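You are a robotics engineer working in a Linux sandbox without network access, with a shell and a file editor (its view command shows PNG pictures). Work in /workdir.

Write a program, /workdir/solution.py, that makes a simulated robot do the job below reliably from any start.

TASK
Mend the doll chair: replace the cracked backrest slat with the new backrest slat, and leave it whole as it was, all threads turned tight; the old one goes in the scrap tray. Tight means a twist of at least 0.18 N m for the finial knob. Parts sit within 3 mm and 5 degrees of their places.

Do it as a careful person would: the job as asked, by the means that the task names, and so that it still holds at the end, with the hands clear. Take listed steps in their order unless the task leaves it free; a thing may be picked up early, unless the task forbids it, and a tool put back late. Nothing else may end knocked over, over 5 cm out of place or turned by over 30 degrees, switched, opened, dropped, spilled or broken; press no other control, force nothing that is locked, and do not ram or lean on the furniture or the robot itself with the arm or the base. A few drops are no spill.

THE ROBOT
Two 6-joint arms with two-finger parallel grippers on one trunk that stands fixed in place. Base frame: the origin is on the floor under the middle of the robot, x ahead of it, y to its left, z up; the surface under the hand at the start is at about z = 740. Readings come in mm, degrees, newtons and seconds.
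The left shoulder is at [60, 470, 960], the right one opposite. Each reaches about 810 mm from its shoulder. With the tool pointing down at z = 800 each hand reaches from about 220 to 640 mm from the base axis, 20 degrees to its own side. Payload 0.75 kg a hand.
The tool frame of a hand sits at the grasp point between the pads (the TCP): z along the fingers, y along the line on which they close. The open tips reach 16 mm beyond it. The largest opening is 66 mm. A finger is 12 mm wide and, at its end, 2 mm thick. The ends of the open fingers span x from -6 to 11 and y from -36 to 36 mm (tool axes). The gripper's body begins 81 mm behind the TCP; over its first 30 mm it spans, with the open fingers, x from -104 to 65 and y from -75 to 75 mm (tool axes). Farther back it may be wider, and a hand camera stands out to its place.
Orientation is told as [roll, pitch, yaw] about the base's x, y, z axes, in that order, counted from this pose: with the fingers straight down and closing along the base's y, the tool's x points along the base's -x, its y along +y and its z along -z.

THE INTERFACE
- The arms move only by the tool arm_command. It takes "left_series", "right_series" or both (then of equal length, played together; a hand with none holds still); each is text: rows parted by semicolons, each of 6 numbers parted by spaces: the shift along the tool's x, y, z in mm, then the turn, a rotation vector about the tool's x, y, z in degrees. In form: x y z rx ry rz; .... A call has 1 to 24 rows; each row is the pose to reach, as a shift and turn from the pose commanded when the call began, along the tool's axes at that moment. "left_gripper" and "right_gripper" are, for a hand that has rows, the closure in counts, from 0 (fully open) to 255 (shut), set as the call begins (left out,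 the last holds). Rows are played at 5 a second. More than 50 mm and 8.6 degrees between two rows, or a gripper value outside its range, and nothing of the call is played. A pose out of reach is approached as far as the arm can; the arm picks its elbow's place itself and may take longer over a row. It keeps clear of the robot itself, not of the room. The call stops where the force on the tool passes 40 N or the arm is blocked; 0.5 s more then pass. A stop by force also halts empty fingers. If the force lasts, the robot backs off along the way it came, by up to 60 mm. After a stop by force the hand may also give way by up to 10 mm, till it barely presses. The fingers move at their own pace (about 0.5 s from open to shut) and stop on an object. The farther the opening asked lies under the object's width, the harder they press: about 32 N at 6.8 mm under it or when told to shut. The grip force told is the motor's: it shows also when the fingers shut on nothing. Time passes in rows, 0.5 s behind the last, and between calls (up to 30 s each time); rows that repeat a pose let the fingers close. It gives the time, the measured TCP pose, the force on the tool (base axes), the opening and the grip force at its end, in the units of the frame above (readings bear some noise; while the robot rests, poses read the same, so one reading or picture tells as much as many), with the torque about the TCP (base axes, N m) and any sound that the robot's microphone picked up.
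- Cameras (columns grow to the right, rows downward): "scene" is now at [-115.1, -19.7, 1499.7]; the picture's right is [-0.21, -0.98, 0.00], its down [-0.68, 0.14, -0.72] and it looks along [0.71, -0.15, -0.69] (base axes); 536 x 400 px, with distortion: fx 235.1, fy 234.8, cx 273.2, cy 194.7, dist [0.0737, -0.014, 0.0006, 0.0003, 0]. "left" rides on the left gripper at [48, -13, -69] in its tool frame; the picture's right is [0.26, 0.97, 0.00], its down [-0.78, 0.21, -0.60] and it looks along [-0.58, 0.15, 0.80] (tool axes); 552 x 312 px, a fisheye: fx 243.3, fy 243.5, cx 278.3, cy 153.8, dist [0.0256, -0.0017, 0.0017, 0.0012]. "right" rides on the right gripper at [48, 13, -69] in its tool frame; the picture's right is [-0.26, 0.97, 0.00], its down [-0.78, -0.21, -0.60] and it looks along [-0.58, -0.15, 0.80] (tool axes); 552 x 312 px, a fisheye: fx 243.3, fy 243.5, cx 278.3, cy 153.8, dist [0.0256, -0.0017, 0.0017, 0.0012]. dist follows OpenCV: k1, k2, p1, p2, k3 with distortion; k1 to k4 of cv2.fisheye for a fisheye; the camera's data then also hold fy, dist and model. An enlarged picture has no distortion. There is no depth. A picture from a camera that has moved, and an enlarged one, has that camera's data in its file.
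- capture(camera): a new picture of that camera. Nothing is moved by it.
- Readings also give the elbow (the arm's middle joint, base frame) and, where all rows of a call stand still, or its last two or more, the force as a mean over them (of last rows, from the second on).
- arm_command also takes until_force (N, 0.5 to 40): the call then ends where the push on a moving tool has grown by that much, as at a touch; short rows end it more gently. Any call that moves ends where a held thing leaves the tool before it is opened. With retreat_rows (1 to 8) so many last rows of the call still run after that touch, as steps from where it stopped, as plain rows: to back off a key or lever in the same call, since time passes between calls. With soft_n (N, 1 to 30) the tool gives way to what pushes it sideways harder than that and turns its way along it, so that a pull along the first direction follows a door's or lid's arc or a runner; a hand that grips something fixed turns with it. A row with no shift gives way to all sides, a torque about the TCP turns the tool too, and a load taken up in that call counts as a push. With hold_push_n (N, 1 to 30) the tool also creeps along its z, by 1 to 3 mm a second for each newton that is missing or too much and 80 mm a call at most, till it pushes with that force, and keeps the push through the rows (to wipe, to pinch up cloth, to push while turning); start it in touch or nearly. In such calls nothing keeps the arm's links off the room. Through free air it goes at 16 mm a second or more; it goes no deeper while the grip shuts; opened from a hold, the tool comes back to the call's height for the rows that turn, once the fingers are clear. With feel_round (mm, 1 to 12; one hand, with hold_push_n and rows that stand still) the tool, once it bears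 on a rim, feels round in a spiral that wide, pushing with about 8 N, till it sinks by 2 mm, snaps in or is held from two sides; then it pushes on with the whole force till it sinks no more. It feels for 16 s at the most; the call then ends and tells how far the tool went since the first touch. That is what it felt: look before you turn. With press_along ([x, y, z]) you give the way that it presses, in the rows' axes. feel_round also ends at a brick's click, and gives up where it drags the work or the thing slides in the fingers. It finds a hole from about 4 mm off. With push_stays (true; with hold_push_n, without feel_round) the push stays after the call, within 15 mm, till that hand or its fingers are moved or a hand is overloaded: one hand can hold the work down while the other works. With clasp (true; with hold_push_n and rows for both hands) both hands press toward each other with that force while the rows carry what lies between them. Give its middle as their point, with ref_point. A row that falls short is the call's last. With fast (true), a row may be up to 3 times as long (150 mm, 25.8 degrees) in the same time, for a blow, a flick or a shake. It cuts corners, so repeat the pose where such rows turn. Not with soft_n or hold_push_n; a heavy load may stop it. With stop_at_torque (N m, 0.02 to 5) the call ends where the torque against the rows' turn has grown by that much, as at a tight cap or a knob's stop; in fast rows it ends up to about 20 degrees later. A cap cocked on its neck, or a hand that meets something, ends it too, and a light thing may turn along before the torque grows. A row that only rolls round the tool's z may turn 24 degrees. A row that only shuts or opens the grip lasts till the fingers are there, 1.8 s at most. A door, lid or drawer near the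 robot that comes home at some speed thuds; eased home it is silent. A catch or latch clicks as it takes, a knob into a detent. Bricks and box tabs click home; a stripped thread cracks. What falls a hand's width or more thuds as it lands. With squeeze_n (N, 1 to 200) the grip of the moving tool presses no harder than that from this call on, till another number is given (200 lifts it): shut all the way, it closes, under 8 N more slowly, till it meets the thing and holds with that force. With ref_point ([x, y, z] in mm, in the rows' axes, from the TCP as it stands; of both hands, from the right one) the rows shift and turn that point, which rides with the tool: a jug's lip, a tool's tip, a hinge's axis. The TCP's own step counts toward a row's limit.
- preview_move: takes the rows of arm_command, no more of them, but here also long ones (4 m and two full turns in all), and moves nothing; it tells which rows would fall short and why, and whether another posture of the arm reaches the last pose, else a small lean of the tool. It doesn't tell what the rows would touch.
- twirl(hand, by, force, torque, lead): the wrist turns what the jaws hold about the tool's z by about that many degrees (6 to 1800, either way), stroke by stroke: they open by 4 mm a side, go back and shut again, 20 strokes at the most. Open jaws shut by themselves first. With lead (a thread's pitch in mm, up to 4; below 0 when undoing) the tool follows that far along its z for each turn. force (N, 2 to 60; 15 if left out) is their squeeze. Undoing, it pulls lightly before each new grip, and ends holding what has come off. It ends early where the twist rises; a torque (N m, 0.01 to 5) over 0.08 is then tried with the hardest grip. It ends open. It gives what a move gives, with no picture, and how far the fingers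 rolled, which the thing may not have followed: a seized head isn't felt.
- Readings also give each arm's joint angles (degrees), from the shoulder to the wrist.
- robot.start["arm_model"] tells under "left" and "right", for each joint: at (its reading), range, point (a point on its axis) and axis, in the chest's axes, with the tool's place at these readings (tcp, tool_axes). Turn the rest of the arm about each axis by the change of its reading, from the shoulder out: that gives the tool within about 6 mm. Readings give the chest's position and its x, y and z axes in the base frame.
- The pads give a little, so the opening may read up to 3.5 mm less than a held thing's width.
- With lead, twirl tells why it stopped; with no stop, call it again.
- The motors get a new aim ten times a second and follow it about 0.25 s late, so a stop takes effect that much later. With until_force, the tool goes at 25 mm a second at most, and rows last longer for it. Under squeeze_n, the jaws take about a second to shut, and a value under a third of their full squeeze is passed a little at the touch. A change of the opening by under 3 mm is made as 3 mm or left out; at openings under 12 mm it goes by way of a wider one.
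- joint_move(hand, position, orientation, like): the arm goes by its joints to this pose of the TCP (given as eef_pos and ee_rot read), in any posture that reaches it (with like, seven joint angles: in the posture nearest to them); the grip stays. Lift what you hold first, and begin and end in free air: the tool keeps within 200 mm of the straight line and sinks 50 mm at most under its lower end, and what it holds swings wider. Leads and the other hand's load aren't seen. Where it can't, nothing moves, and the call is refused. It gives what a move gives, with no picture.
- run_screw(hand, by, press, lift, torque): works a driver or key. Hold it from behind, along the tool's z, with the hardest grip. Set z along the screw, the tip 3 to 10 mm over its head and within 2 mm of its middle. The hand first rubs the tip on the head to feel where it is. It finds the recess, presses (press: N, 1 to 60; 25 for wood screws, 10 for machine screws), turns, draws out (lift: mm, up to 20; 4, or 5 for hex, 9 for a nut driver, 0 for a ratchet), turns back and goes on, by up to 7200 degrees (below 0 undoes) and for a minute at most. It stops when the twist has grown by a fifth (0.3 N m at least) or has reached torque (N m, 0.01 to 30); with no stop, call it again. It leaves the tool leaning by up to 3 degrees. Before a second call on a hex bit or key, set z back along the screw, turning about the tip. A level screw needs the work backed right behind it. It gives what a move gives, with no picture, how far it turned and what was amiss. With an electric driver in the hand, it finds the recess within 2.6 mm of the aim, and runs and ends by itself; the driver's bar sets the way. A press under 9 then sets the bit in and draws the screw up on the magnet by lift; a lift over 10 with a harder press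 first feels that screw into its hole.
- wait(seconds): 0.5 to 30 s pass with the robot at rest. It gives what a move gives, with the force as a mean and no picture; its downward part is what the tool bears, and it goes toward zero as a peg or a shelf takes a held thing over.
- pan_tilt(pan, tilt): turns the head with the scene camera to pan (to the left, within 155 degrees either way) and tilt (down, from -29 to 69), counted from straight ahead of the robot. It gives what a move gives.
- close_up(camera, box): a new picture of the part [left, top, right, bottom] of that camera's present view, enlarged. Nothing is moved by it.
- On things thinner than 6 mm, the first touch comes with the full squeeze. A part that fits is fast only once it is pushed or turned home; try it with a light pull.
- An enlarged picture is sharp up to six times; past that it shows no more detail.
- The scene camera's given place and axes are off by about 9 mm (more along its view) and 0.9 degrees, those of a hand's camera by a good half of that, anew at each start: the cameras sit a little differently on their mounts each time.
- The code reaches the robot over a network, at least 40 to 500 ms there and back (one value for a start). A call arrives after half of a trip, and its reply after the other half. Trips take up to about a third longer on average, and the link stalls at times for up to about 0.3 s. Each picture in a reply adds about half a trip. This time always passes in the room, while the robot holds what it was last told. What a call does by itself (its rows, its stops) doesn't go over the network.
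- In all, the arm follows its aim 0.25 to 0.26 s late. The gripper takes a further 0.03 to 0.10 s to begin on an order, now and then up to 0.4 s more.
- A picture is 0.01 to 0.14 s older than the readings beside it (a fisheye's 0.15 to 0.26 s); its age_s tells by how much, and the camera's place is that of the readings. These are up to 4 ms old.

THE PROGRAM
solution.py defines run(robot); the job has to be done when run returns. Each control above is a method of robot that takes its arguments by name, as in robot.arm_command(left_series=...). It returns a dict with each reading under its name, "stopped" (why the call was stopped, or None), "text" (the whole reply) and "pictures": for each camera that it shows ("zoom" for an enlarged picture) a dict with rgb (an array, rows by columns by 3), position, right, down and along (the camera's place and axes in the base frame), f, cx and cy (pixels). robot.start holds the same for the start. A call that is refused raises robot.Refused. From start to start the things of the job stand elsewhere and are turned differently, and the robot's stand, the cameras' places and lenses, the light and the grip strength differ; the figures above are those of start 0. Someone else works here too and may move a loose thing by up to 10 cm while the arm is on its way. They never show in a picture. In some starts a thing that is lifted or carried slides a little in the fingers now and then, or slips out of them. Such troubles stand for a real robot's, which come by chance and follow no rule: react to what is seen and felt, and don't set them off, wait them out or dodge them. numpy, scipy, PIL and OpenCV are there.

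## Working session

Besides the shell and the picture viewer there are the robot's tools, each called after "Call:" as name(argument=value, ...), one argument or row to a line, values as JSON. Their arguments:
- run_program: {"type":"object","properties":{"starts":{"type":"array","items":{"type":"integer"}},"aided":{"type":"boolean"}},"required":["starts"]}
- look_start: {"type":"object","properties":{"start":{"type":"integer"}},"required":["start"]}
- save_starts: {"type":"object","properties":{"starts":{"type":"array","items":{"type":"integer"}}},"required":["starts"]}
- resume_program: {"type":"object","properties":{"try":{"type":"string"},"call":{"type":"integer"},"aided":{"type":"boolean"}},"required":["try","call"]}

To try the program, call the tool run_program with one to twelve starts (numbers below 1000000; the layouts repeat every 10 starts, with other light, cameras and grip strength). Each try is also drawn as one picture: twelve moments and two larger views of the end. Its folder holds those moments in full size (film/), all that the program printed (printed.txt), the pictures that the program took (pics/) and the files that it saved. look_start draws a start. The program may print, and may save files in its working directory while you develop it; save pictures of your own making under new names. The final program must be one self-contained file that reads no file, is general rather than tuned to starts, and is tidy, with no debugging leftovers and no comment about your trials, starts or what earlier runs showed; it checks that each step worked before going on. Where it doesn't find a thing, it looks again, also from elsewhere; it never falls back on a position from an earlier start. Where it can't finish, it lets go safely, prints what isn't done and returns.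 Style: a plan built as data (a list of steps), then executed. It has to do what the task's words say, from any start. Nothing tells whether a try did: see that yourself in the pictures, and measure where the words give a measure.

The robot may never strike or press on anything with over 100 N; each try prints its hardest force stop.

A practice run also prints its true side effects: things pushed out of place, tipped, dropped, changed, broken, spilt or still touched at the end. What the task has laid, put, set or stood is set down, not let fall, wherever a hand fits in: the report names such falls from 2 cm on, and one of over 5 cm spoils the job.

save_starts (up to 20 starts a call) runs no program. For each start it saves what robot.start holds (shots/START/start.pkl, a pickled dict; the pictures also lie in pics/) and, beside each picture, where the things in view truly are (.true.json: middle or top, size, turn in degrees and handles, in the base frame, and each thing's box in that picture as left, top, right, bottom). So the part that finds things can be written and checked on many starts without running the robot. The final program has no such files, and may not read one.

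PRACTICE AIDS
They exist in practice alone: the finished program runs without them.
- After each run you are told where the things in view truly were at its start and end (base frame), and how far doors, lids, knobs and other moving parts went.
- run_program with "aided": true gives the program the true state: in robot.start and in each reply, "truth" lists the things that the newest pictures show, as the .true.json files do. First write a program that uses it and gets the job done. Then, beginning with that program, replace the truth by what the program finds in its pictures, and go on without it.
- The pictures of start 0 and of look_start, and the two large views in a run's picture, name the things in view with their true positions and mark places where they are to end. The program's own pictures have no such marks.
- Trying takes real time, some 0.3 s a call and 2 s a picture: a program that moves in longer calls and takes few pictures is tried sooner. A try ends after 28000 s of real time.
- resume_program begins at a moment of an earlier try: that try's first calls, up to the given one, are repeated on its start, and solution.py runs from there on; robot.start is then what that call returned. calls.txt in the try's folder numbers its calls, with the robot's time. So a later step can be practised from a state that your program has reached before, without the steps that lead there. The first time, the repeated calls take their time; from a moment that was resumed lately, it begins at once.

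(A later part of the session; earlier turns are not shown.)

```bash
cd /workdir; sed -n 1,380p src/60_job.py
```

```text
# ---------------------------------------------------------------- the steps of the job

KNOBS = {"left knob": -STUD_X, "right knob": STUD_X}
ASIDE = {"left": pose(DOWN, (300, 360, 1130)), "right": pose(DOWN, (370, -480, 1080))}
HEAD = (-20, 50)
WORK_AREA = np.array(list(product((230, 680), (-640, 100), (TABLE, TABLE + 200))))  # what the right arm reaches
MIDDLE = flat(430, -250, -90)
OVER_GRIP = 36.0  # with the tool this far over its grip, the fingertips clear any of the parts
OVER_PLACE = 45.0  # a part this far over its place clears the tray's rim
CRAMPED = 4.0  # with less room round it than this, the hand does not take a part in the usual way

# Where else a part may be than it is believed to be: slid in the fingers, or not down on its seat.
SLIDES = [(0, 0, z, 0, turn, 0)
          for z, turn in ((0, 7), (0, -7), (-7, 0), (0, 16), (0, -16), (-7, 10), (-7, -10), (0, 28), (0, -28))]
RAISED = [(0, 0, z, 0, 0, 0) for z in (-5, 5, 12, 20)]

# The left camera faces the backrest from over the seat; the left fingers press on the seat. In the chair's frame.
WATCH = pose(rot((-121, 0, 0)), (0, -260, 300))
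STEADY = [pose(rz(90) @ rot((0, -lean, 0)) @ rz(180) @ DOWN, (x, -112, 140))
          for x, lean in ((0, 40), (15, 46), (30, 50), (45, 52))]

TURN_HEIGHT = RAIL_TOP + 29  # of the tool, while it turns a knob
TURN_OPENING = 38
FULL_THREAD = 360 * THREAD / PITCH  # degrees from free to snug
SNUG, TIGHT, AIM_TORQUE = 0.14, 0.28, 0.33  # readings in N m, with the wrist's friction; a twist of 0.18 is asked


class Job(Bench):
    """Each step first looks how things stand, so that it can be taken up again after trouble."""

    def __init__(self, robot):
        super().__init__(robot)
        self.seats = {"cracked slat": shift(z=LOWER_SLOT), "sound slat": shift(z=UPPER_SLOT), "rail": shift(z=POST_TOP),
                      **{name: shift(x, 0, RAIL_TOP) for name, x in KNOBS.items()}}
        self.things["chair"] = Thing(CHAIR, "table", MIDDLE)
        for name, seat in self.seats.items():
            self.things[name] = Thing(KNOB if name in KNOBS else RAIL if name == "rail" else SLAT, "chair", seat)
        for name in KNOBS:
            self.things[name].at = self.seats[name] @ pose(rz(KNOB.period / 2))
        self.left_task = self.home = None
        self.to_park = [*KNOBS, "rail", "sound slat"]
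        self.screwed = dict.fromkeys(KNOBS, FULL_THREAD)

    # ------------------------------------------------------------ finding things

    def overview(self):
        return self.shot("scene", WORK_AREA, 0)

    def vantage(self, T):
        """The tool pose, clear of the walls, from which the right camera has a free view of a thing gripped at T."""
        T = T @ se3((22, 0, 0, 0, 11, 0))
        inward = unit((MIDDLE[:3, 3] - T[:3, 3]) * (1, 1, 0))
        lack = max(0, 28 - self.margin("room", xf(T, HAND.skin)))
        return self.right.overhead(shift(*(1.3 * lack * inward)) @ T)

    def surroundings(self, name, radius):
        far = radius + self.things[name].shape.size[0] / 2
        return self.where(name)[:3, 3] + list(product((-far, far), (-far, far), (0, 40)))

    def find(self, name):
        """Seeks a thing all over the table: with the head camera, then with the hand's from several places."""
        self.right.travel(ASIDE["right"])
        middle = self.standing(MIDDLE)
        if self.search(self.overview(), name, middle, 380):
            return
        for bearing, yaw in ((-5, 0), (20, 0), (40, 20), (40, 80), (15, -90)):
            place = self.right.shoulder + rz(bearing) @ (340, 0, TRAVEL - self.right.shoulder[2] + 20)
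            self.right.travel(pose(rz(yaw) @ DOWN, place))
            ahead = self.standing(self.right.pose @ shift(x=-120))
            shot = self.shot("right", xf(ahead, list(product((-200, 200), (-250, 250), [0]))))
            if self.search(shot, name, ahead, 260):
                return
        raise Trouble(f"the {name} is nowhere to be seen")

    def sight(self, name):
        """Looks from above for a part on the table, and seeks it if it is gone. One that has moved may have pushed
        its neighbours."""
        last = self.where(name)
        for _ in range(2):
            self.face(name)
            self.right.travel(self.vantage(self.where(name) @ self.things[name].shape.grip))
            shot = self.shot("right", self.surroundings(name, 90))
            if self.follow(shot, name):
                for other in self.neighbours(name) if gap(last, self.where(name))[0] > 12 else []:
                    self.follow(shot, other, 40)
                return
            self.find(name)
        raise Trouble(f"the hand's camera does not recognise the {name}")

    def neighbours(self, name):
        """The parts of the chair that lie near a thing on the table."""
        points = xf(self.where(name), self.things[name].shape.skin)
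        return [other for other in self.resting_on("table")
                if other != name and other in self.seats and clearance(points, self.obstacles([other])) < 40]

    def confirm(self, name):
        """Measures a thing on the table from close by."""
        last = self.where(name)
        seen = self.look([name], ["right"], xf(last, self.things[name].shape.corners))
        if seen < self.sure(name):
            shot = self.shot("right", self.surroundings(name, 25))
            seen = self.search(shot, name, self.standing(last), 25, 15, max(seen + 0.05, RECOGNISED)) or seen
        if not seen or gap(last, self.where(name))[0] > 20:
            raise Trouble(f"the {name} is not where it should be")

    def take_stock(self):
        """Notes which of the larger things on the table have been moved since they were last seen."""
        shot = self.overview()
        for name in self.resting_on("table"):
            last = self.standing(self.where(name))
            if name not in ("chair", "cracked slat", *KNOBS) and not self.search(shot, name, last, 15, 10):
                self.search(shot, name, last, 140)

    def cameras(self):
        return ("right", "scene", "left") if self.left_task == "watch" else ("right", "scene")

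    def measure(self, name, alternatives=(), need=CONFIRMED):
        """Measures the chair and a part on it or held over it. Returns the part's pose in the chair's frame."""
        thing, believed = self.things[name], self.things[name].at
        for again in (False, True):
            if again:
                last = self.standing(self.where("chair"))
                self.search(self.shot("scene", xf(last, CHAIR.corners), 12), "chair", last, 15, 10)
            points = np.vstack([xf(self.where("chair"), BACKREST), xf(self.where(name), thing.shape.corners)])
            seen = self.look(["chair", name], self.cameras(), points, alternatives, need)
            at = inv(self.where("chair")) @ self.where(name) @ thing.shape.frame
            if seen and at[2, 3] > self.seats[name][2, 3] - 4:
                return at
            thing.at = believed
        raise Trouble(f"the chair or the {name} is not where it should be")

    def measure_chair(self):
        """Measures the whole chair. From above it shows mostly its rail, which is then screwed down."""
        self.measure("rail")
        self.things["rail"].at = self.seats["rail"]

    def ends(self, name):
        """The ends of a part's foot, or of the chair's top."""
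        half = self.things[name].shape.whole.size[0] / 2 * (name not in KNOBS)
        return [(-half, 0, 0), (half, 0, 0)] if name != "chair" else [(-60, 0, 230), (60, 0, 230)]

    def misplacement(self, name, at, seat):
        """How far the foot of a part lies across the chair, along it and above it from a seat, at worst."""
        miss = xf(at, self.ends(name)) - xf(seat, self.ends(name))
        return np.abs(miss[:, 1]).max(), np.abs(miss[:, 0]).max(), miss[:, 2].max()

    # ------------------------------------------------------------ getting ready

    def survey(self):
        self.left.move(ASIDE["left"], opening=66)
        self.turn_head(*HEAD)
        self.find("chair")

    def learn_arm(self):
        """Looks at the chair from several sides, to learn how the right arm's readings err."""
        arm, sightings = self.right, []
        for aside, pitch, roll, opening in ((-45, 10, 0, 66), (-25, 25, 12, 50), (0, 30, -15, 50), (15, 10, 15, 50),
                                            (50, 20, -12, 66), (75, 10, 10, 40), (15, 15, -10, 66)):
            W = self.where("chair")
            for lean, far in product((0, 12), range(280, 420, 15)):
                R = rz(arm.bearing(W) + aside) @ rot((0, -pitch - lean, 0)) @ DOWN @ rot((roll, 0, 0))
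                T = pose(R, xf(W, CHAIR_CENTRE) - R @ xf(arm.mount, far * unit(np.array([0, -0.15, 1]))))
                if T[2, 3] > TRAVEL and arm.reaches(T):
                    arm.travel(T, opening)
                    sighting = self.sight_chair("right", 8)
                    if sighting:
                        sightings.append((*sighting, arm.q, arm.reading("opening")))
                    break
        if len(sightings) < 4:
            self.find("chair")
            raise Trouble("the hand's camera did not recognise the chair often enough")
        self.calibrate(sightings)

    def take_inventory(self):
        self.right.travel(ASIDE["right"], 66)
        self.align_head()
        shot = self.shot("scene", xf(self.where("chair"), BACKREST))
        if self.darkness(shot, "sound slat") > self.darkness(shot, "cracked slat") + 0.05:
            self.seats["sound slat"], self.seats["cracked slat"] = shift(z=LOWER_SLOT), shift(z=UPPER_SLOT)
            for name in ("sound slat", "cracked slat"):
                self.things[name].at = self.seats[name]
            self.to_park.remove("sound slat")
        self.seats["new slat"] = self.seats["cracked slat"]
        for name, shape in (("tray", TRAY), ("new slat", SLAT)):
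            self.things[name] = Thing(shape, "lost", MIDDLE)
            self.find(name)
        self.right.travel(ASIDE["right"])
        self.map_table(self.overview()[1])

    # ------------------------------------------------------------ the left hand

    @staticmethod
    def way_off_seat(T):
        return shift(z=30) @ T, shift(z=70) @ T @ shift(z=-60)

    def left_off_seat(self):
        if self.left_task == "steady":
            self.left.resync()
            self.left.move(*self.way_off_seat(self.left.goal), step=20)
            self.left.resync()  # the push has left the commanded pose lower than the hand was
            self.left_task = None

    def left_aside(self):
        self.left_off_seat()
        self.left.move(shift(z=60) @ self.left.goal if self.left_task else ASIDE["left"], ASIDE["left"], opening=66)
        self.left_task = None

    def watch(self):
        """Brings the left camera in front of the backrest, and learns from the chair where it truly is."""
        if self.left_task == "watch":
            return
        arm = self.left
        self.left_off_seat()
        arm.move(inv(self.left_fix) @ self.where("chair") @ WATCH @ inv(arm.mount), opening=66)
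        sighting = self.sight_chair("left", 12)
        if not sighting:
            raise Trouble("the left camera does not recognise the chair")
        self.left_fix = self.where("chair") @ sighting[1] @ inv(arm.pose @ arm.mount)
        self.left_task = "watch"

    def steady(self):
        """Holds the chair down by its seat, so that it does not turn with a knob."""
        if self.left_task == "steady":
            return
        self.watch()
        arm, poses = self.left, [inv(self.left_fix) @ self.where("chair") @ T for T in STEADY]
        T = next((T for T in poses if arm.reaches(shift(z=50) @ T, *self.way_off_seat(T))), poses[-1])
        arm.move(self.way_off_seat(T)[1], step=25, opening=0)
        arm.move(self.way_off_seat(T)[0], T, step=12)
        self.left_task = "steady"
        down = [float(v) for v in -arm.commanded[2, :3]]
        arm.send(np.zeros((20, 6)), hold_push_n=22, push_stays=True, press_along=down)

    # ------------------------------------------------------------ room for things

    def hand_room(self, G, obstacles):
        """The free space round the hand at G; negative where it does not fit or is out of reach."""
        if not self.right.reaches(G, shift(z=OVER_GRIP + 10) @ G):
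            return -100.0
        points = np.maximum(xf(G, HAND.skin), (-np.inf, -np.inf, self.floor + TRAY_FLOOR + 2 * CRAMPED))
        return min(clearance(points, obstacles), self.margin("room", points) - 15)

    def best_turn(self, shape, T, obstacles, enough=20):
        """Of the poses that look like T, the nearest at which the hand has room enough, with that room."""
        turns = sorted(np.arange(0, 360, shape.period), key=lambda turn: abs(wrap(turn)))
        options = [(T @ pose(rz(turn))) for turn in turns]
        rooms = [min(self.hand_room(option @ shape.grip, obstacles), enough) for option in options]
        return options[int(np.argmax(rooms))], max(rooms)

    def face(self, name):
        """Counts a part on the table as turned the way that suits the hand, and tells the hand's room at it.
        A part that was laid aside is taken the same way round if it can be."""
        thing, enough = self.things[name], 6 if name in ("rail", "sound slat") else 20
        thing.at, room = self.best_turn(thing.shape, upright(thing.at), self.obstacles(self.others(name)), enough)
        return room

    def spare_grip(self, name):
        """A grip for a part in a tight spot: leaning, off its middle, or along the axis of a lying knob."""
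        shape, obstacles = self.things[name].shape, self.obstacles(self.others(name))
        turns, parts = ((0, 180, 90, 270), (0,)) if shape.whole is KNOB else ((0, 180), (0, -0.17, 0.17))
        grips = [shift(part * shape.size[0]) @ pose(rz(turn)) @ shape.grip @ pose(rot((0, lean, 0)))
                 for lean, part, turn in product((0, -20, 20, -35, 35), parts, turns)]
        rooms = [min(self.hand_room(self.where(name) @ grip, obstacles), 2 * CRAMPED) for grip in grips]
        if max(rooms) <= 0:
            raise Trouble(f"there is no room for the hand at the {name}")
        return grips[int(np.argmax(rooms))]

    def parking(self, name):
        """A free spot for a part, far from the chair. The larger parts that are yet to come have first choice."""
        obstacles, chair = self.obstacles(self.others(name)), self.where("chair")[:2, 3]
        steps = np.arange(-520, 521, 15)
        spots = [self.right.shoulder[:2] + d for d in product(steps, steps) if 270 < np.hypot(*d) < 520]
        spots = sorted((spot for spot in spots if self.margin("table", spot[None]) > 25),
                       key=lambda spot: -np.linalg.norm(spot - chair))
        coming = [other for other in self.to_park if self.things[other].on == "chair" and other != name]
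        for part in sorted([name] + coming, key=lambda other: -self.things[other].shape.size[0]):
            shape, best = self.things[part].shape, (-np.inf, None)
            grips = [shape.grip] + [inv(self.things[name].at)] * (part == name)
            for yaw, spot in product((180, 90, 270), spots):
                T = flat(*spot, yaw, self.floor)
                points = xf(T, shape.skin)
                room = min(self.margin("table", points) - 15, self.margin("room", xf(T @ shape.grip, HAND.skin)) - 35)
                if room > best[0]:
                    room = min(room, clearance(points, obstacles) - 35)
                if room > best[0]:
                    room = min(room, *(self.hand_room(T @ grip, obstacles) - 20 for grip in grips))
                if room > best[0]:
                    best = (room, T)
                if best[0] >= 0:
                    break
            if part == name:
                if best[0] < -12:
                    raise Trouble(f"there is no room on the table for the {name}")
                return best[1]
            obstacles.append((shape, best[1]))

    def chair_room(self, T):
        points = xf(T, CHAIR.skin[CHAIR.skin[:, 2] < 60])
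        return min(clearance(points, self.obstacles(self.others("chair"))), self.margin("table", points))

    def work_place(self):
        """A pose of the chair with both knobs in easy reach of the right hand and the seat toward the left one."""
        best = (-np.inf, None)
        for far, bearing, yaw in product((-15, 0, 15), (-5, 0, 5, 10), (-15, 0, 15)):
            x, y, _ = self.right.shoulder + rz(45 + bearing) @ (455 + far, 0, 0)
            T = flat(x, y, 165 + yaw, self.floor)
            chair = self.obstacles(self.with_riders("chair"), {"chair": T})
            rooms = [self.best_turn(SLAT, self.where(name), chair)[1] for name in ("new slat", "tray")]
            score = min(self.chair_room(T), *rooms) - 0.1 * abs(far) - 0.5 * abs(bearing) - 0.2 * abs(yaw)
            tops = [T @ shift(x, 0, 280) @ KNOB.grip for x in KNOBS.values()]
            helps = [T @ STEADY[0], T @ WATCH @ inv(self.left.mount)]
            if score > best[0] and self.right.reaches(*tops) and self.left.reaches(*helps):
                best = (score, T)
        if best[1] is None:
            raise Trouble("there is no place at which both hands reach the chair")
        return best[1]

    def chair_grip(self, places, rolls=(0,)):
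        """A grip on the top rail at which the arm reaches the chair at all the places, and the same grip leant
        toward the seat as far as the first place asks. None where there is no such grip."""
        for elbow, roll, pitch in product((40, 28), rolls, (6, 12, 18)):
            grip, leant = (CHAIR.grip @ pose(rot((lean, 0, 0)) @ rot((0, -pitch, 0))) for lean in (0, roll))
            tools = [places[0] @ leant] + [T @ grip for T in places[1:]]
            joints = [self.right.angles(shift(z=OVER_GRIP + 4) @ T) for T in tools]
            if all(q is not None and q[2] > elbow for q in joints):
                return grip, leant
        return None

    def route(self, goal, grip, leant):
        """A pose by way of which the chair's legs pass the things on the table and its rim."""
        start, best = self.where("chair"), (np.inf, None)

        def way(*poses):
            return [between(A, B, u) for A, B in zip(poses, poses[1:]) for u in np.linspace(0.15, 1, 6)]

        for part, turned, x, y in product((0.5, 1), (0.2, 0.5, 0.8), (0, 30, 60), (-30, 0, 30)):
            via = pose(between(start, goal, turned)[:3, :3], between(start, goal, part)[:3, 3] + (x, y, 0))
            cost = sum(max(0, 20 - self.chair_room(T)) ** 2 for T in way(start, via, goal))
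            cost += gap(start, via)[0] + gap(via, goal)[0]
            tools = [shift(z=36) @ T for T in way(start @ leant, via @ grip, goal @ grip)]
            if cost < best[0] and self.right.reaches(*tools):
                best = (cost, via)
        if best[1] is None:
            raise Trouble("the chair cannot be carried within the arm's reach")
        return best[1]

    # ------------------------------------------------------------ taking and leaving

    def settle(self, name, T, grip, within):
        """Brings the tool to rest at T, judged by the ends of the thing that it has or is to have at `grip`."""
        self.right.settle(T, xf(inv(grip) @ self.things[name].shape.frame, self.ends(name)), within)

    def enclose(self, name, grip):
        """Brings the open fingers round a thing. grip() tells the tool's pose in the thing's frame."""
        arm, thing = self.right, self.things[name]
        arm.travel(shift(z=OVER_GRIP + 4) @ self.where(name) @ grip(), thing.shape.width + 18)
        if thing.on == "chair":
            self.measure(name, RAISED)
        elif name == "chair":
            self.measure_chair()
        else:
            self.confirm(name)
        within = 3 if thing.on == "table" and thing.shape in (CHAIR, RAIL, SLAT) else 1.3
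        self.settle(name, shift(z=OVER_GRIP) @ upright(self.where(name)) @ grip(), grip(), within)
        arm.sink(OVER_GRIP, 4)
        if gap(arm.pose, arm.goal)[0] > 10:
            raise Trouble(f"the fingers have met something at the {name}")

    def holds(self, name):
        return -4.5 < self.right.reading("opening") - self.things[name].shape.width < 9

    def close_on(self, name):
        self.right.grip(0)
        if not self.holds(name):
            raise Trouble(f"the fingers did not close on the {name}")

    def release(self, name, on, T):
        """Opens, and draws back till the fingers are clear."""
        arm, thing = self.right, self.things[name]
        arm.grip(thing.shape.width + (10 if is_level(arm.goal) else 18))
```

```bash
cd /workdir; sed -n 381,720p src/60_job.py; cat src/70_plan.py
```

```text
        if on == "chair":
            thing.shape = thing.shape.whole
        self.note(name, on, T)
        arm.move(arm.goal @ shift(z=-OVER_GRIP - 8), step=8)

    def pick(self, name):
        """Takes a part off the chair or the table."""
        thing = self.things[name]
        if thing.on == "hand":
            return
        if thing.on == "chair":
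            self.watch()
        else:
            self.sight(name)
            if self.face(name) < CRAMPED:
                self.make_room(name)
                self.sight(name)
                self.face(name)
        self.take(name, thing.shape.grip)

    def make_room(self, name):
        """Moves a neighbour out of the fingers' way, or else brings the part itself into the open."""
        thing = self.things[name]
        for other in self.neighbours(name):
            rest = self.obstacles([third for third in self.others(name) if third != other])
            if min(self.best_turn(thing.shape, thing.at, rest)[1], self.face(other)) > CRAMPED:
                name, grip = other, self.things[other].shape.grip
                break
        else:
            grip = self.spare_grip(name)
        self.take(name, grip)
        self.lay(name, self.parking(name))

    def take(self, name, grip):
        self.enclose(name, lambda: grip)
        self.close_on(name)
        self.lift(name)

    def lift(self, name):
        """Raises the gripped part, and makes sure that the chair has not come along."""
        arm, thing = self.right, self.things[name]
        was, gripped = (thing.on, thing.at), arm.goal
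        rise = 25 if thing.on == "table" else max(STUD_TIP + 16 - thing.at[2, 3], 22)
        self.note(name, "hand", self.where(name))
        thing.at[1, 3] = 0
        arm.move(shift(z=rise) @ gripped, step=4)
        if was[0] == "chair":
            try:
                free = self.measure(name, SLIDES)[2, 3] > STUD_TIP + 2
            except Trouble:
                free = self.look(["chair"], ["scene"], xf(self.where("chair"), CHAIR.corners)) and name not in KNOBS
            if not free:
                arm.move(gripped, step=4)
                thing.on, thing.at = was
                raise Trouble(f"the {name} does not come off")

    def lay(self, name, T):
        """Sets the held part down at T."""
        arm, thing = self.right, self.things[name]
        arm.travel(shift(z=OVER_PLACE) @ T @ inv(thing.at))
        if not self.holds(name):
            raise Trouble(f"the {name} has left the fingers")
        self.look([name], ["right", "scene"], xf(self.where(name), thing.shape.corners), SLIDES)
        self.settle(name, shift(z=10) @ T @ inv(thing.at), inv(thing.at), 4)
        arm.sink(12, 2)
        self.release(name, "table", self.standing(self.where(name), T[2, 3] - self.floor))
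        self.confirm(name)

    # ------------------------------------------------------------ taking the chair apart

    def carry_chair(self, goal):
        arm, chair = self.right, self.things["chair"]
        far, angle = gap(chair.at, goal)
        if far < 12 and angle < 8:
            return
        grips = self.chair_grip([chair.at, goal], (0, 4, 8, 12))
        if not grips:
            raise Trouble("the chair is out of reach")
        grip, leant = grips
        self.enclose("chair", lambda: leant)
        via = self.route(goal, grip, leant)
        self.close_on("chair")
        self.home = chair.at if self.home is None else self.home
        chair.on, chair.at = "hand", inv(grip)
        arm.move(shift(z=32) @ arm.goal, step=6)
        arm.move(shift(z=32) @ via @ grip, shift(z=32) @ goal @ grip, step=12, turn=5)
        arm.move(goal @ grip, step=4)
        self.release("chair", "table", self.standing(self.where("chair")))
        self.measure_chair()

    def bring_chair(self):
        self.carry_chair(self.work_place())

    def grip_knob(self, name):
        """Brings the open fingers round a knob on its stud, square to two of its flats."""
        thing = self.things[name]

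        def grip():
            square = np.round(-yaw_of(thing.at) / KNOB.period) * KNOB.period
            return pose(rz(square) @ KNOB.grip[:3, :3], (0, 0, TURN_HEIGHT - thing.at[2, 3]))

        self.enclose(name, grip)
        self.right.ease()

    def wrist_room(self, way):
        """How far the wrist can roll that way, in whole flats of a knob."""
        return KNOB.period * np.floor((self.right.limits[5, 1] - 6 - way * self.right.q[5]) / KNOB.period)

    def wind_back(self, name, way):
        """Opens and rolls back as far as the wrist goes. Where the knob is then seen off the wrist's axis, as when
        the chair has crept, the hand is centred on it anew."""
        for anew in (False, True):
            if self.right.roll(-way * self.wrist_room(-way), wait=2, opening=TURN_OPENING):
                raise Trouble(f"the open hand was stopped at the {name}")
            if anew or self.centred(name):
                return
            self.release_knob(name)
            self.grip_knob(name)

    def centred(self, name):
        self.note_knob(name)
        self.things[name].at[:2, 3] = (inv(self.where("chair")) @ self.right.pose)[:2, 3]
        seen = self.look([name], ["right"], xf(self.where(name), KNOB.corners))
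        return seen and np.linalg.norm(xf(inv(self.right.pose) @ self.where(name), KNOB.middle)[:2]) < 3

    def turn_knob(self, name, by, step=FAST_ROLL, wait=0):
        """Turns the knob; `wait` still rows let the fingers shut first."""
        if self.right.roll(by, step, wait, opening=0) or not self.holds(name):
            raise Trouble(f"the {name} does not turn with the fingers")
        self.screwed[name] += by

    def stroke(self, name, way, most):
        """Takes a new grip on the knob, and turns it by at most so many degrees."""
        self.wind_back(name, way)
        self.turn_knob(name, way * min(self.wrist_room(way), KNOB.period * np.floor(most / KNOB.period)), wait=3)

    def note_knob(self, name):
        """Notes that a knob has turned with the fingers, and has gone along its thread."""
        height = RAIL_TOP + THREAD * np.clip(1 - self.screwed[name] / FULL_THREAD, 0, 1)
        turn = yaw_of(inv(self.where("chair")) @ self.right.pose @ inv(KNOB.grip))
        self.things[name].on, self.things[name].at = "chair", flat(KNOBS[name], 0, turn, height)

    def release_knob(self, name):
        self.note_knob(name)
        self.release(name, "chair", self.where(name))

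    def unscrew(self, name):
        """Ends with the knob lifted off its stud. The thread is to end in the middle of the last stroke, so that the
        fingers never open on a loose knob."""
        if self.things[name].on != "chair":
            return
        self.steady()
        self.grip_knob(name)
        while self.screwed[name] > 200:
            self.stroke(name, -1, self.screwed[name] - 134)
        self.stroke(name, -1, 360)
        self.note_knob(name)
        self.lift(name)

    def park(self, name):
        self.pick(name)
        self.take_stock()
        self.lay(name, self.parking(name))

    def scrap(self, name):
        thing = self.things[name]

        def place():
            middle = self.standing(self.where("tray"), TRAY_FLOOR)
            return self.best_turn(thing.shape, middle, self.obstacles(self.with_riders("chair")))[0]

        self.pick(name)
        if not self.follow(self.overview(), "tray"):
            self.find("tray")
        self.right.travel(shift(z=OVER_PLACE) @ place() @ inv(thing.at))
        self.confirm("tray")
        self.lay(name, place())
        if (np.abs(xf(inv(self.where("tray")) @ self.where(name), thing.shape.corners)) > TRAY.size / 2)[:, :2].any():
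            raise Trouble(f"the {name} is not in the tray")

    # ------------------------------------------------------------ putting it together

    def seated(self, name, rest):
        across, along, above = self.misplacement(name, self.measure(name, RAISED), rest)
        return across < 4 and along < 2.5 and above < 2.2

    def mount(self, name):
        """Lowers a part into its grooves or onto its studs. A knob's thread is also started, unless the knob was
        found lying: such a part is brought with the fingers level, from behind."""
        arm, thing = self.right, self.things[name]
        rest = self.seats[name] @ shift(z=THREAD * (name in KNOBS))
        self.watch()
        if thing.on == "chair" and self.seated(name, rest):
            return
        self.pick(name)
        height = self.enter(name, rest)
        if name in KNOBS:
            self.screwed[name] = 0.0
        else:
            room = 8 if name == "rail" and is_level(arm.goal) else 0  # for the finger under it
            arm.sink(height - rest[2, 3] + 2 - room, 4)
        if name in KNOBS and not is_level(arm.goal):
            self.steady()
            self.turn_knob(name, self.wrist_room(1), 12)
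            self.stroke(name, 1, 360)
            self.release_knob(name)
        else:
            self.release(name, "chair", self.where("chair") @ rest)
        if is_level(arm.goal):
            arm.travel(shift(z=OVER_GRIP + 4) @ self.where(name) @ thing.shape.grip)
        if not self.seated(name, rest):
            raise Trouble(f"the {name} is not seated")

    def enter(self, name, rest):
        """Aligns the held part over its seat by eye, and sinks it till it has entered. Returns how low it was sent."""
        arm, thing = self.right, self.things[name]
        slat = thing.shape.whole is SLAT
        mouth = POST_TOP if slat else STUD_TIP
        inside = max(mouth - 9, rest[2, 3] - 2)

        def place(height):
            return shift(z=height - rest[2, 3]) @ rest

        def tool(height, grip):
            return upright(self.where("chair") @ place(height)) @ inv(thing.shape.frame) @ grip

        def misplacement():
            at = self.measure(name, SLIDES)
            across, along, above = self.misplacement(name, at, place(mouth))
            return max(across, along), above, np.ptp(xf(at, self.ends(name))[:, 2])

        arm.travel(tool(STUD_TIP + 26, thing.shape.grip))
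        if is_level(arm.goal):
            self.calibrate_here()
        self.measure(name, SLIDES)
        for attempt in range(7):
            self.settle(name, tool(STUD_TIP + 8, inv(thing.at)), inv(thing.at), 0.8)
            arm.sink(STUD_TIP + 4 - mouth)
            if misplacement()[0] < 1.2 + 0.15 * attempt:
                arm.sink(mouth + 4 - inside)
                aside, above, tilt = misplacement()
                if (aside < 1.6 and above < 0.5) if name in KNOBS else (aside < 3 and above < -3.5 and tilt < 5):
                    return inside
            arm.move(shift(z=tool(STUD_TIP + 10, inv(thing.at))[2, 3] - arm.goal[2, 3]) @ arm.goal, step=8)
        raise Trouble(f"the {name} did not enter")

    def twist(self):
        return float(abs(self.right.read[:3, 2] @ self.right.reading("torque")))

    def tighten(self, name):
        """Runs a knob down nearly to the end of its thread, then turns it by small steps till the twist is there."""
        if self.things[name].on != "chair":
            self.mount(name)
        self.steady()
        self.grip_knob(name)
        while FULL_THREAD - self.screwed[name] > 134:
            self.stroke(name, 1, FULL_THREAD - self.screwed[name] - 89)
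        twists = [SNUG, SNUG]
        while np.mean(twists[-2:]) < AIM_TORQUE and self.screwed[name] < FULL_THREAD + 900 and len(twists) < 90:
            regrip = len(twists) == 2 or self.right.q[5] > self.right.limits[5, 1] - 26
            if regrip:
                self.wind_back(name, 1)
            by = 15 if max(twists[-2:]) < SNUG else 3 if twists[-1] < AIM_TORQUE - 0.03 else 1.5
            self.turn_knob(name, by, 8, 3 * regrip)
            twists.append(self.twist())
        self.release_knob(name)
        self.watch()
        above = self.misplacement(name, self.measure(name, RAISED), self.seats[name])[2]
        if np.mean(twists[-2:]) < TIGHT or above > 1.8:
            raise Trouble(f"the {name} is not tight")

    def return_chair(self):
        """Puts the chair where it stood, or as near to that as the reach and the things on the table allow."""
        self.clear_hands()
        if self.home is None:
            return
        self.take_stock()
        places = [shift(x, y) @ self.home for x, y in product(range(-40, 41, 10), repeat=2) if np.hypot(x, y) < 41]
        places.sort(key=lambda T: 0.05 * gap(T, self.home)[0] - min(self.chair_room(T), 5))
        self.carry_chair(next((T for T in places if self.chair_grip([T, self.where("chair")])), places[0]))

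    def clear_hands(self):
        self.left_aside()
        self.right.travel(ASIDE["right"], None if self.resting_on("hand") else 66)

    # ------------------------------------------------------------ trouble

    def retreat(self):
        """Gets the right hand into free air: with a part if it still has one, but without the chair."""
        arm = self.right
        arm.resync()
        for name in self.resting_on("hand"):
            if name == "chair" and self.holds(name):
                arm.move(self.standing(self.where(name)) @ inv(self.things[name].at), step=4)
            if name == "chair" or not self.holds(name):
                self.note(name, "table" if name == "chair" else "lost", self.standing(self.where(name)))
        if not self.resting_on("hand"):
            if arm.reading("finger_force") > 5:
                arm.grip(min(arm.reading("opening") + 14, 66))
            arm.move(arm.goal @ shift(z=-OVER_GRIP * is_level(arm.goal)), step=8)
        arm.move(arm.way_in(arm.goal)[-1], step=10)

    def recover(self, part=None):
        """After trouble: clears the hands, and sees where the chair and the part in question are. Only that part
        stays in the fingers, and only if it is seen to be held in the usual way."""
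        self.retreat()
        self.clear_hands()
        if not self.maps:
            return
        last = self.standing(self.where("chair"))
        if not self.search(self.overview(), "chair", last, 15, 10):
            self.find("chair")
        for name in self.resting_on("hand"):
            thing = self.things[name]
            seen = self.look([name], ["right", "scene"], xf(self.where(name), thing.shape.corners), SLIDES, RECOGNISED)
            if name != part or not seen or max(gap(inv(thing.at), thing.shape.grip)) > 15:
                self.lay(name, self.parking(name))
        if part and self.things[part].on in ("chair", "lost"):
            self.account_for(part)

    def account_for(self, name):
        """Looks if a part is at its seat on the chair. If not, it is lost."""
        thing, seat, last = self.things[name], self.seats[name], self.standing(self.where(name))
        if not any(self.seats[other] is seat for other in self.resting_on("chair") if other != name):
            self.watch()
            self.right.travel(self.vantage(self.where("chair") @ seat @ thing.shape.whole.grip))
            self.things[name] = Thing(thing.shape.whole, "chair", thing.at if thing.on == "chair" else seat)
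            try:
                self.measure(name, RAISED, RECOGNISED)
                return
            except Trouble:
                pass
        self.things[name] = Thing(thing.shape, "lost", last)

    def give_up(self):
        """Sets down what the hand holds, and clears the hands."""
        self.retreat()
        for name in self.resting_on("hand"):
            self.lay(name, self.parking(name))
        self.clear_hands()
# ---------------------------------------------------------------- the plan
# A step is what it does in words, the Job's method that does it, and that method's arguments.

PREPARATION = [("find the chair", Job.survey),
               ("learn how the right arm's readings err", Job.learn_arm),
               ("find the cracked slat, the new slat and the scrap tray", Job.take_inventory)]


def repair_plan(parts):
    """The steps of the repair; `parts` are those that lie over the cracked slat, from the top down."""
    plan = [("turn the chair toward both hands", Job.bring_chair)]
    for part in parts:
        if part in KNOBS:
            plan.append((f"unscrew the {part}", Job.unscrew, part))
        plan.append((f"lay the {part} aside", Job.park, part))
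    plan += [("put the cracked slat in the scrap tray", Job.scrap, "cracked slat"),
             ("fit the new slat", Job.mount, "new slat")]
    for part in reversed(parts):
        plan.append((f"put the {part} back", Job.mount, part))
        if part in KNOBS:
            plan.append((f"tighten the {part}", Job.tighten, part))
    return plan + [("put the chair back where it stood", Job.return_chair), ("clear the hands", Job.clear_hands)]


def attempt(job, words, method, *arguments):
    """Tells if the method went through without trouble."""
    try:
        method(job, *arguments)
        return True
    except (Trouble, job.robot.Refused, ValueError) as trouble:
        print(f"could not {words}: {trouble}")
        return False


def execute(job, plan, attempts=6):
    """Returns the steps that are left undone."""
    for index, (words, method, *arguments) in enumerate(plan):
        for _ in range(attempts):
            if attempt(job, words, method, *arguments):
                print("done:", words)
                break
            attempt(job, "see how things stand", Job.recover, *arguments)
        else:
            return plan[index:]
    return []


def run(robot):
    job = Job(robot)
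    undone = execute(job, PREPARATION)
    plan = repair_plan(job.to_park)
    undone = undone + plan if undone else execute(job, plan)
    if undone:
        attempt(job, "let go safely", Job.give_up)
    for words, *_ in undone:
        print("not done:", words)
```

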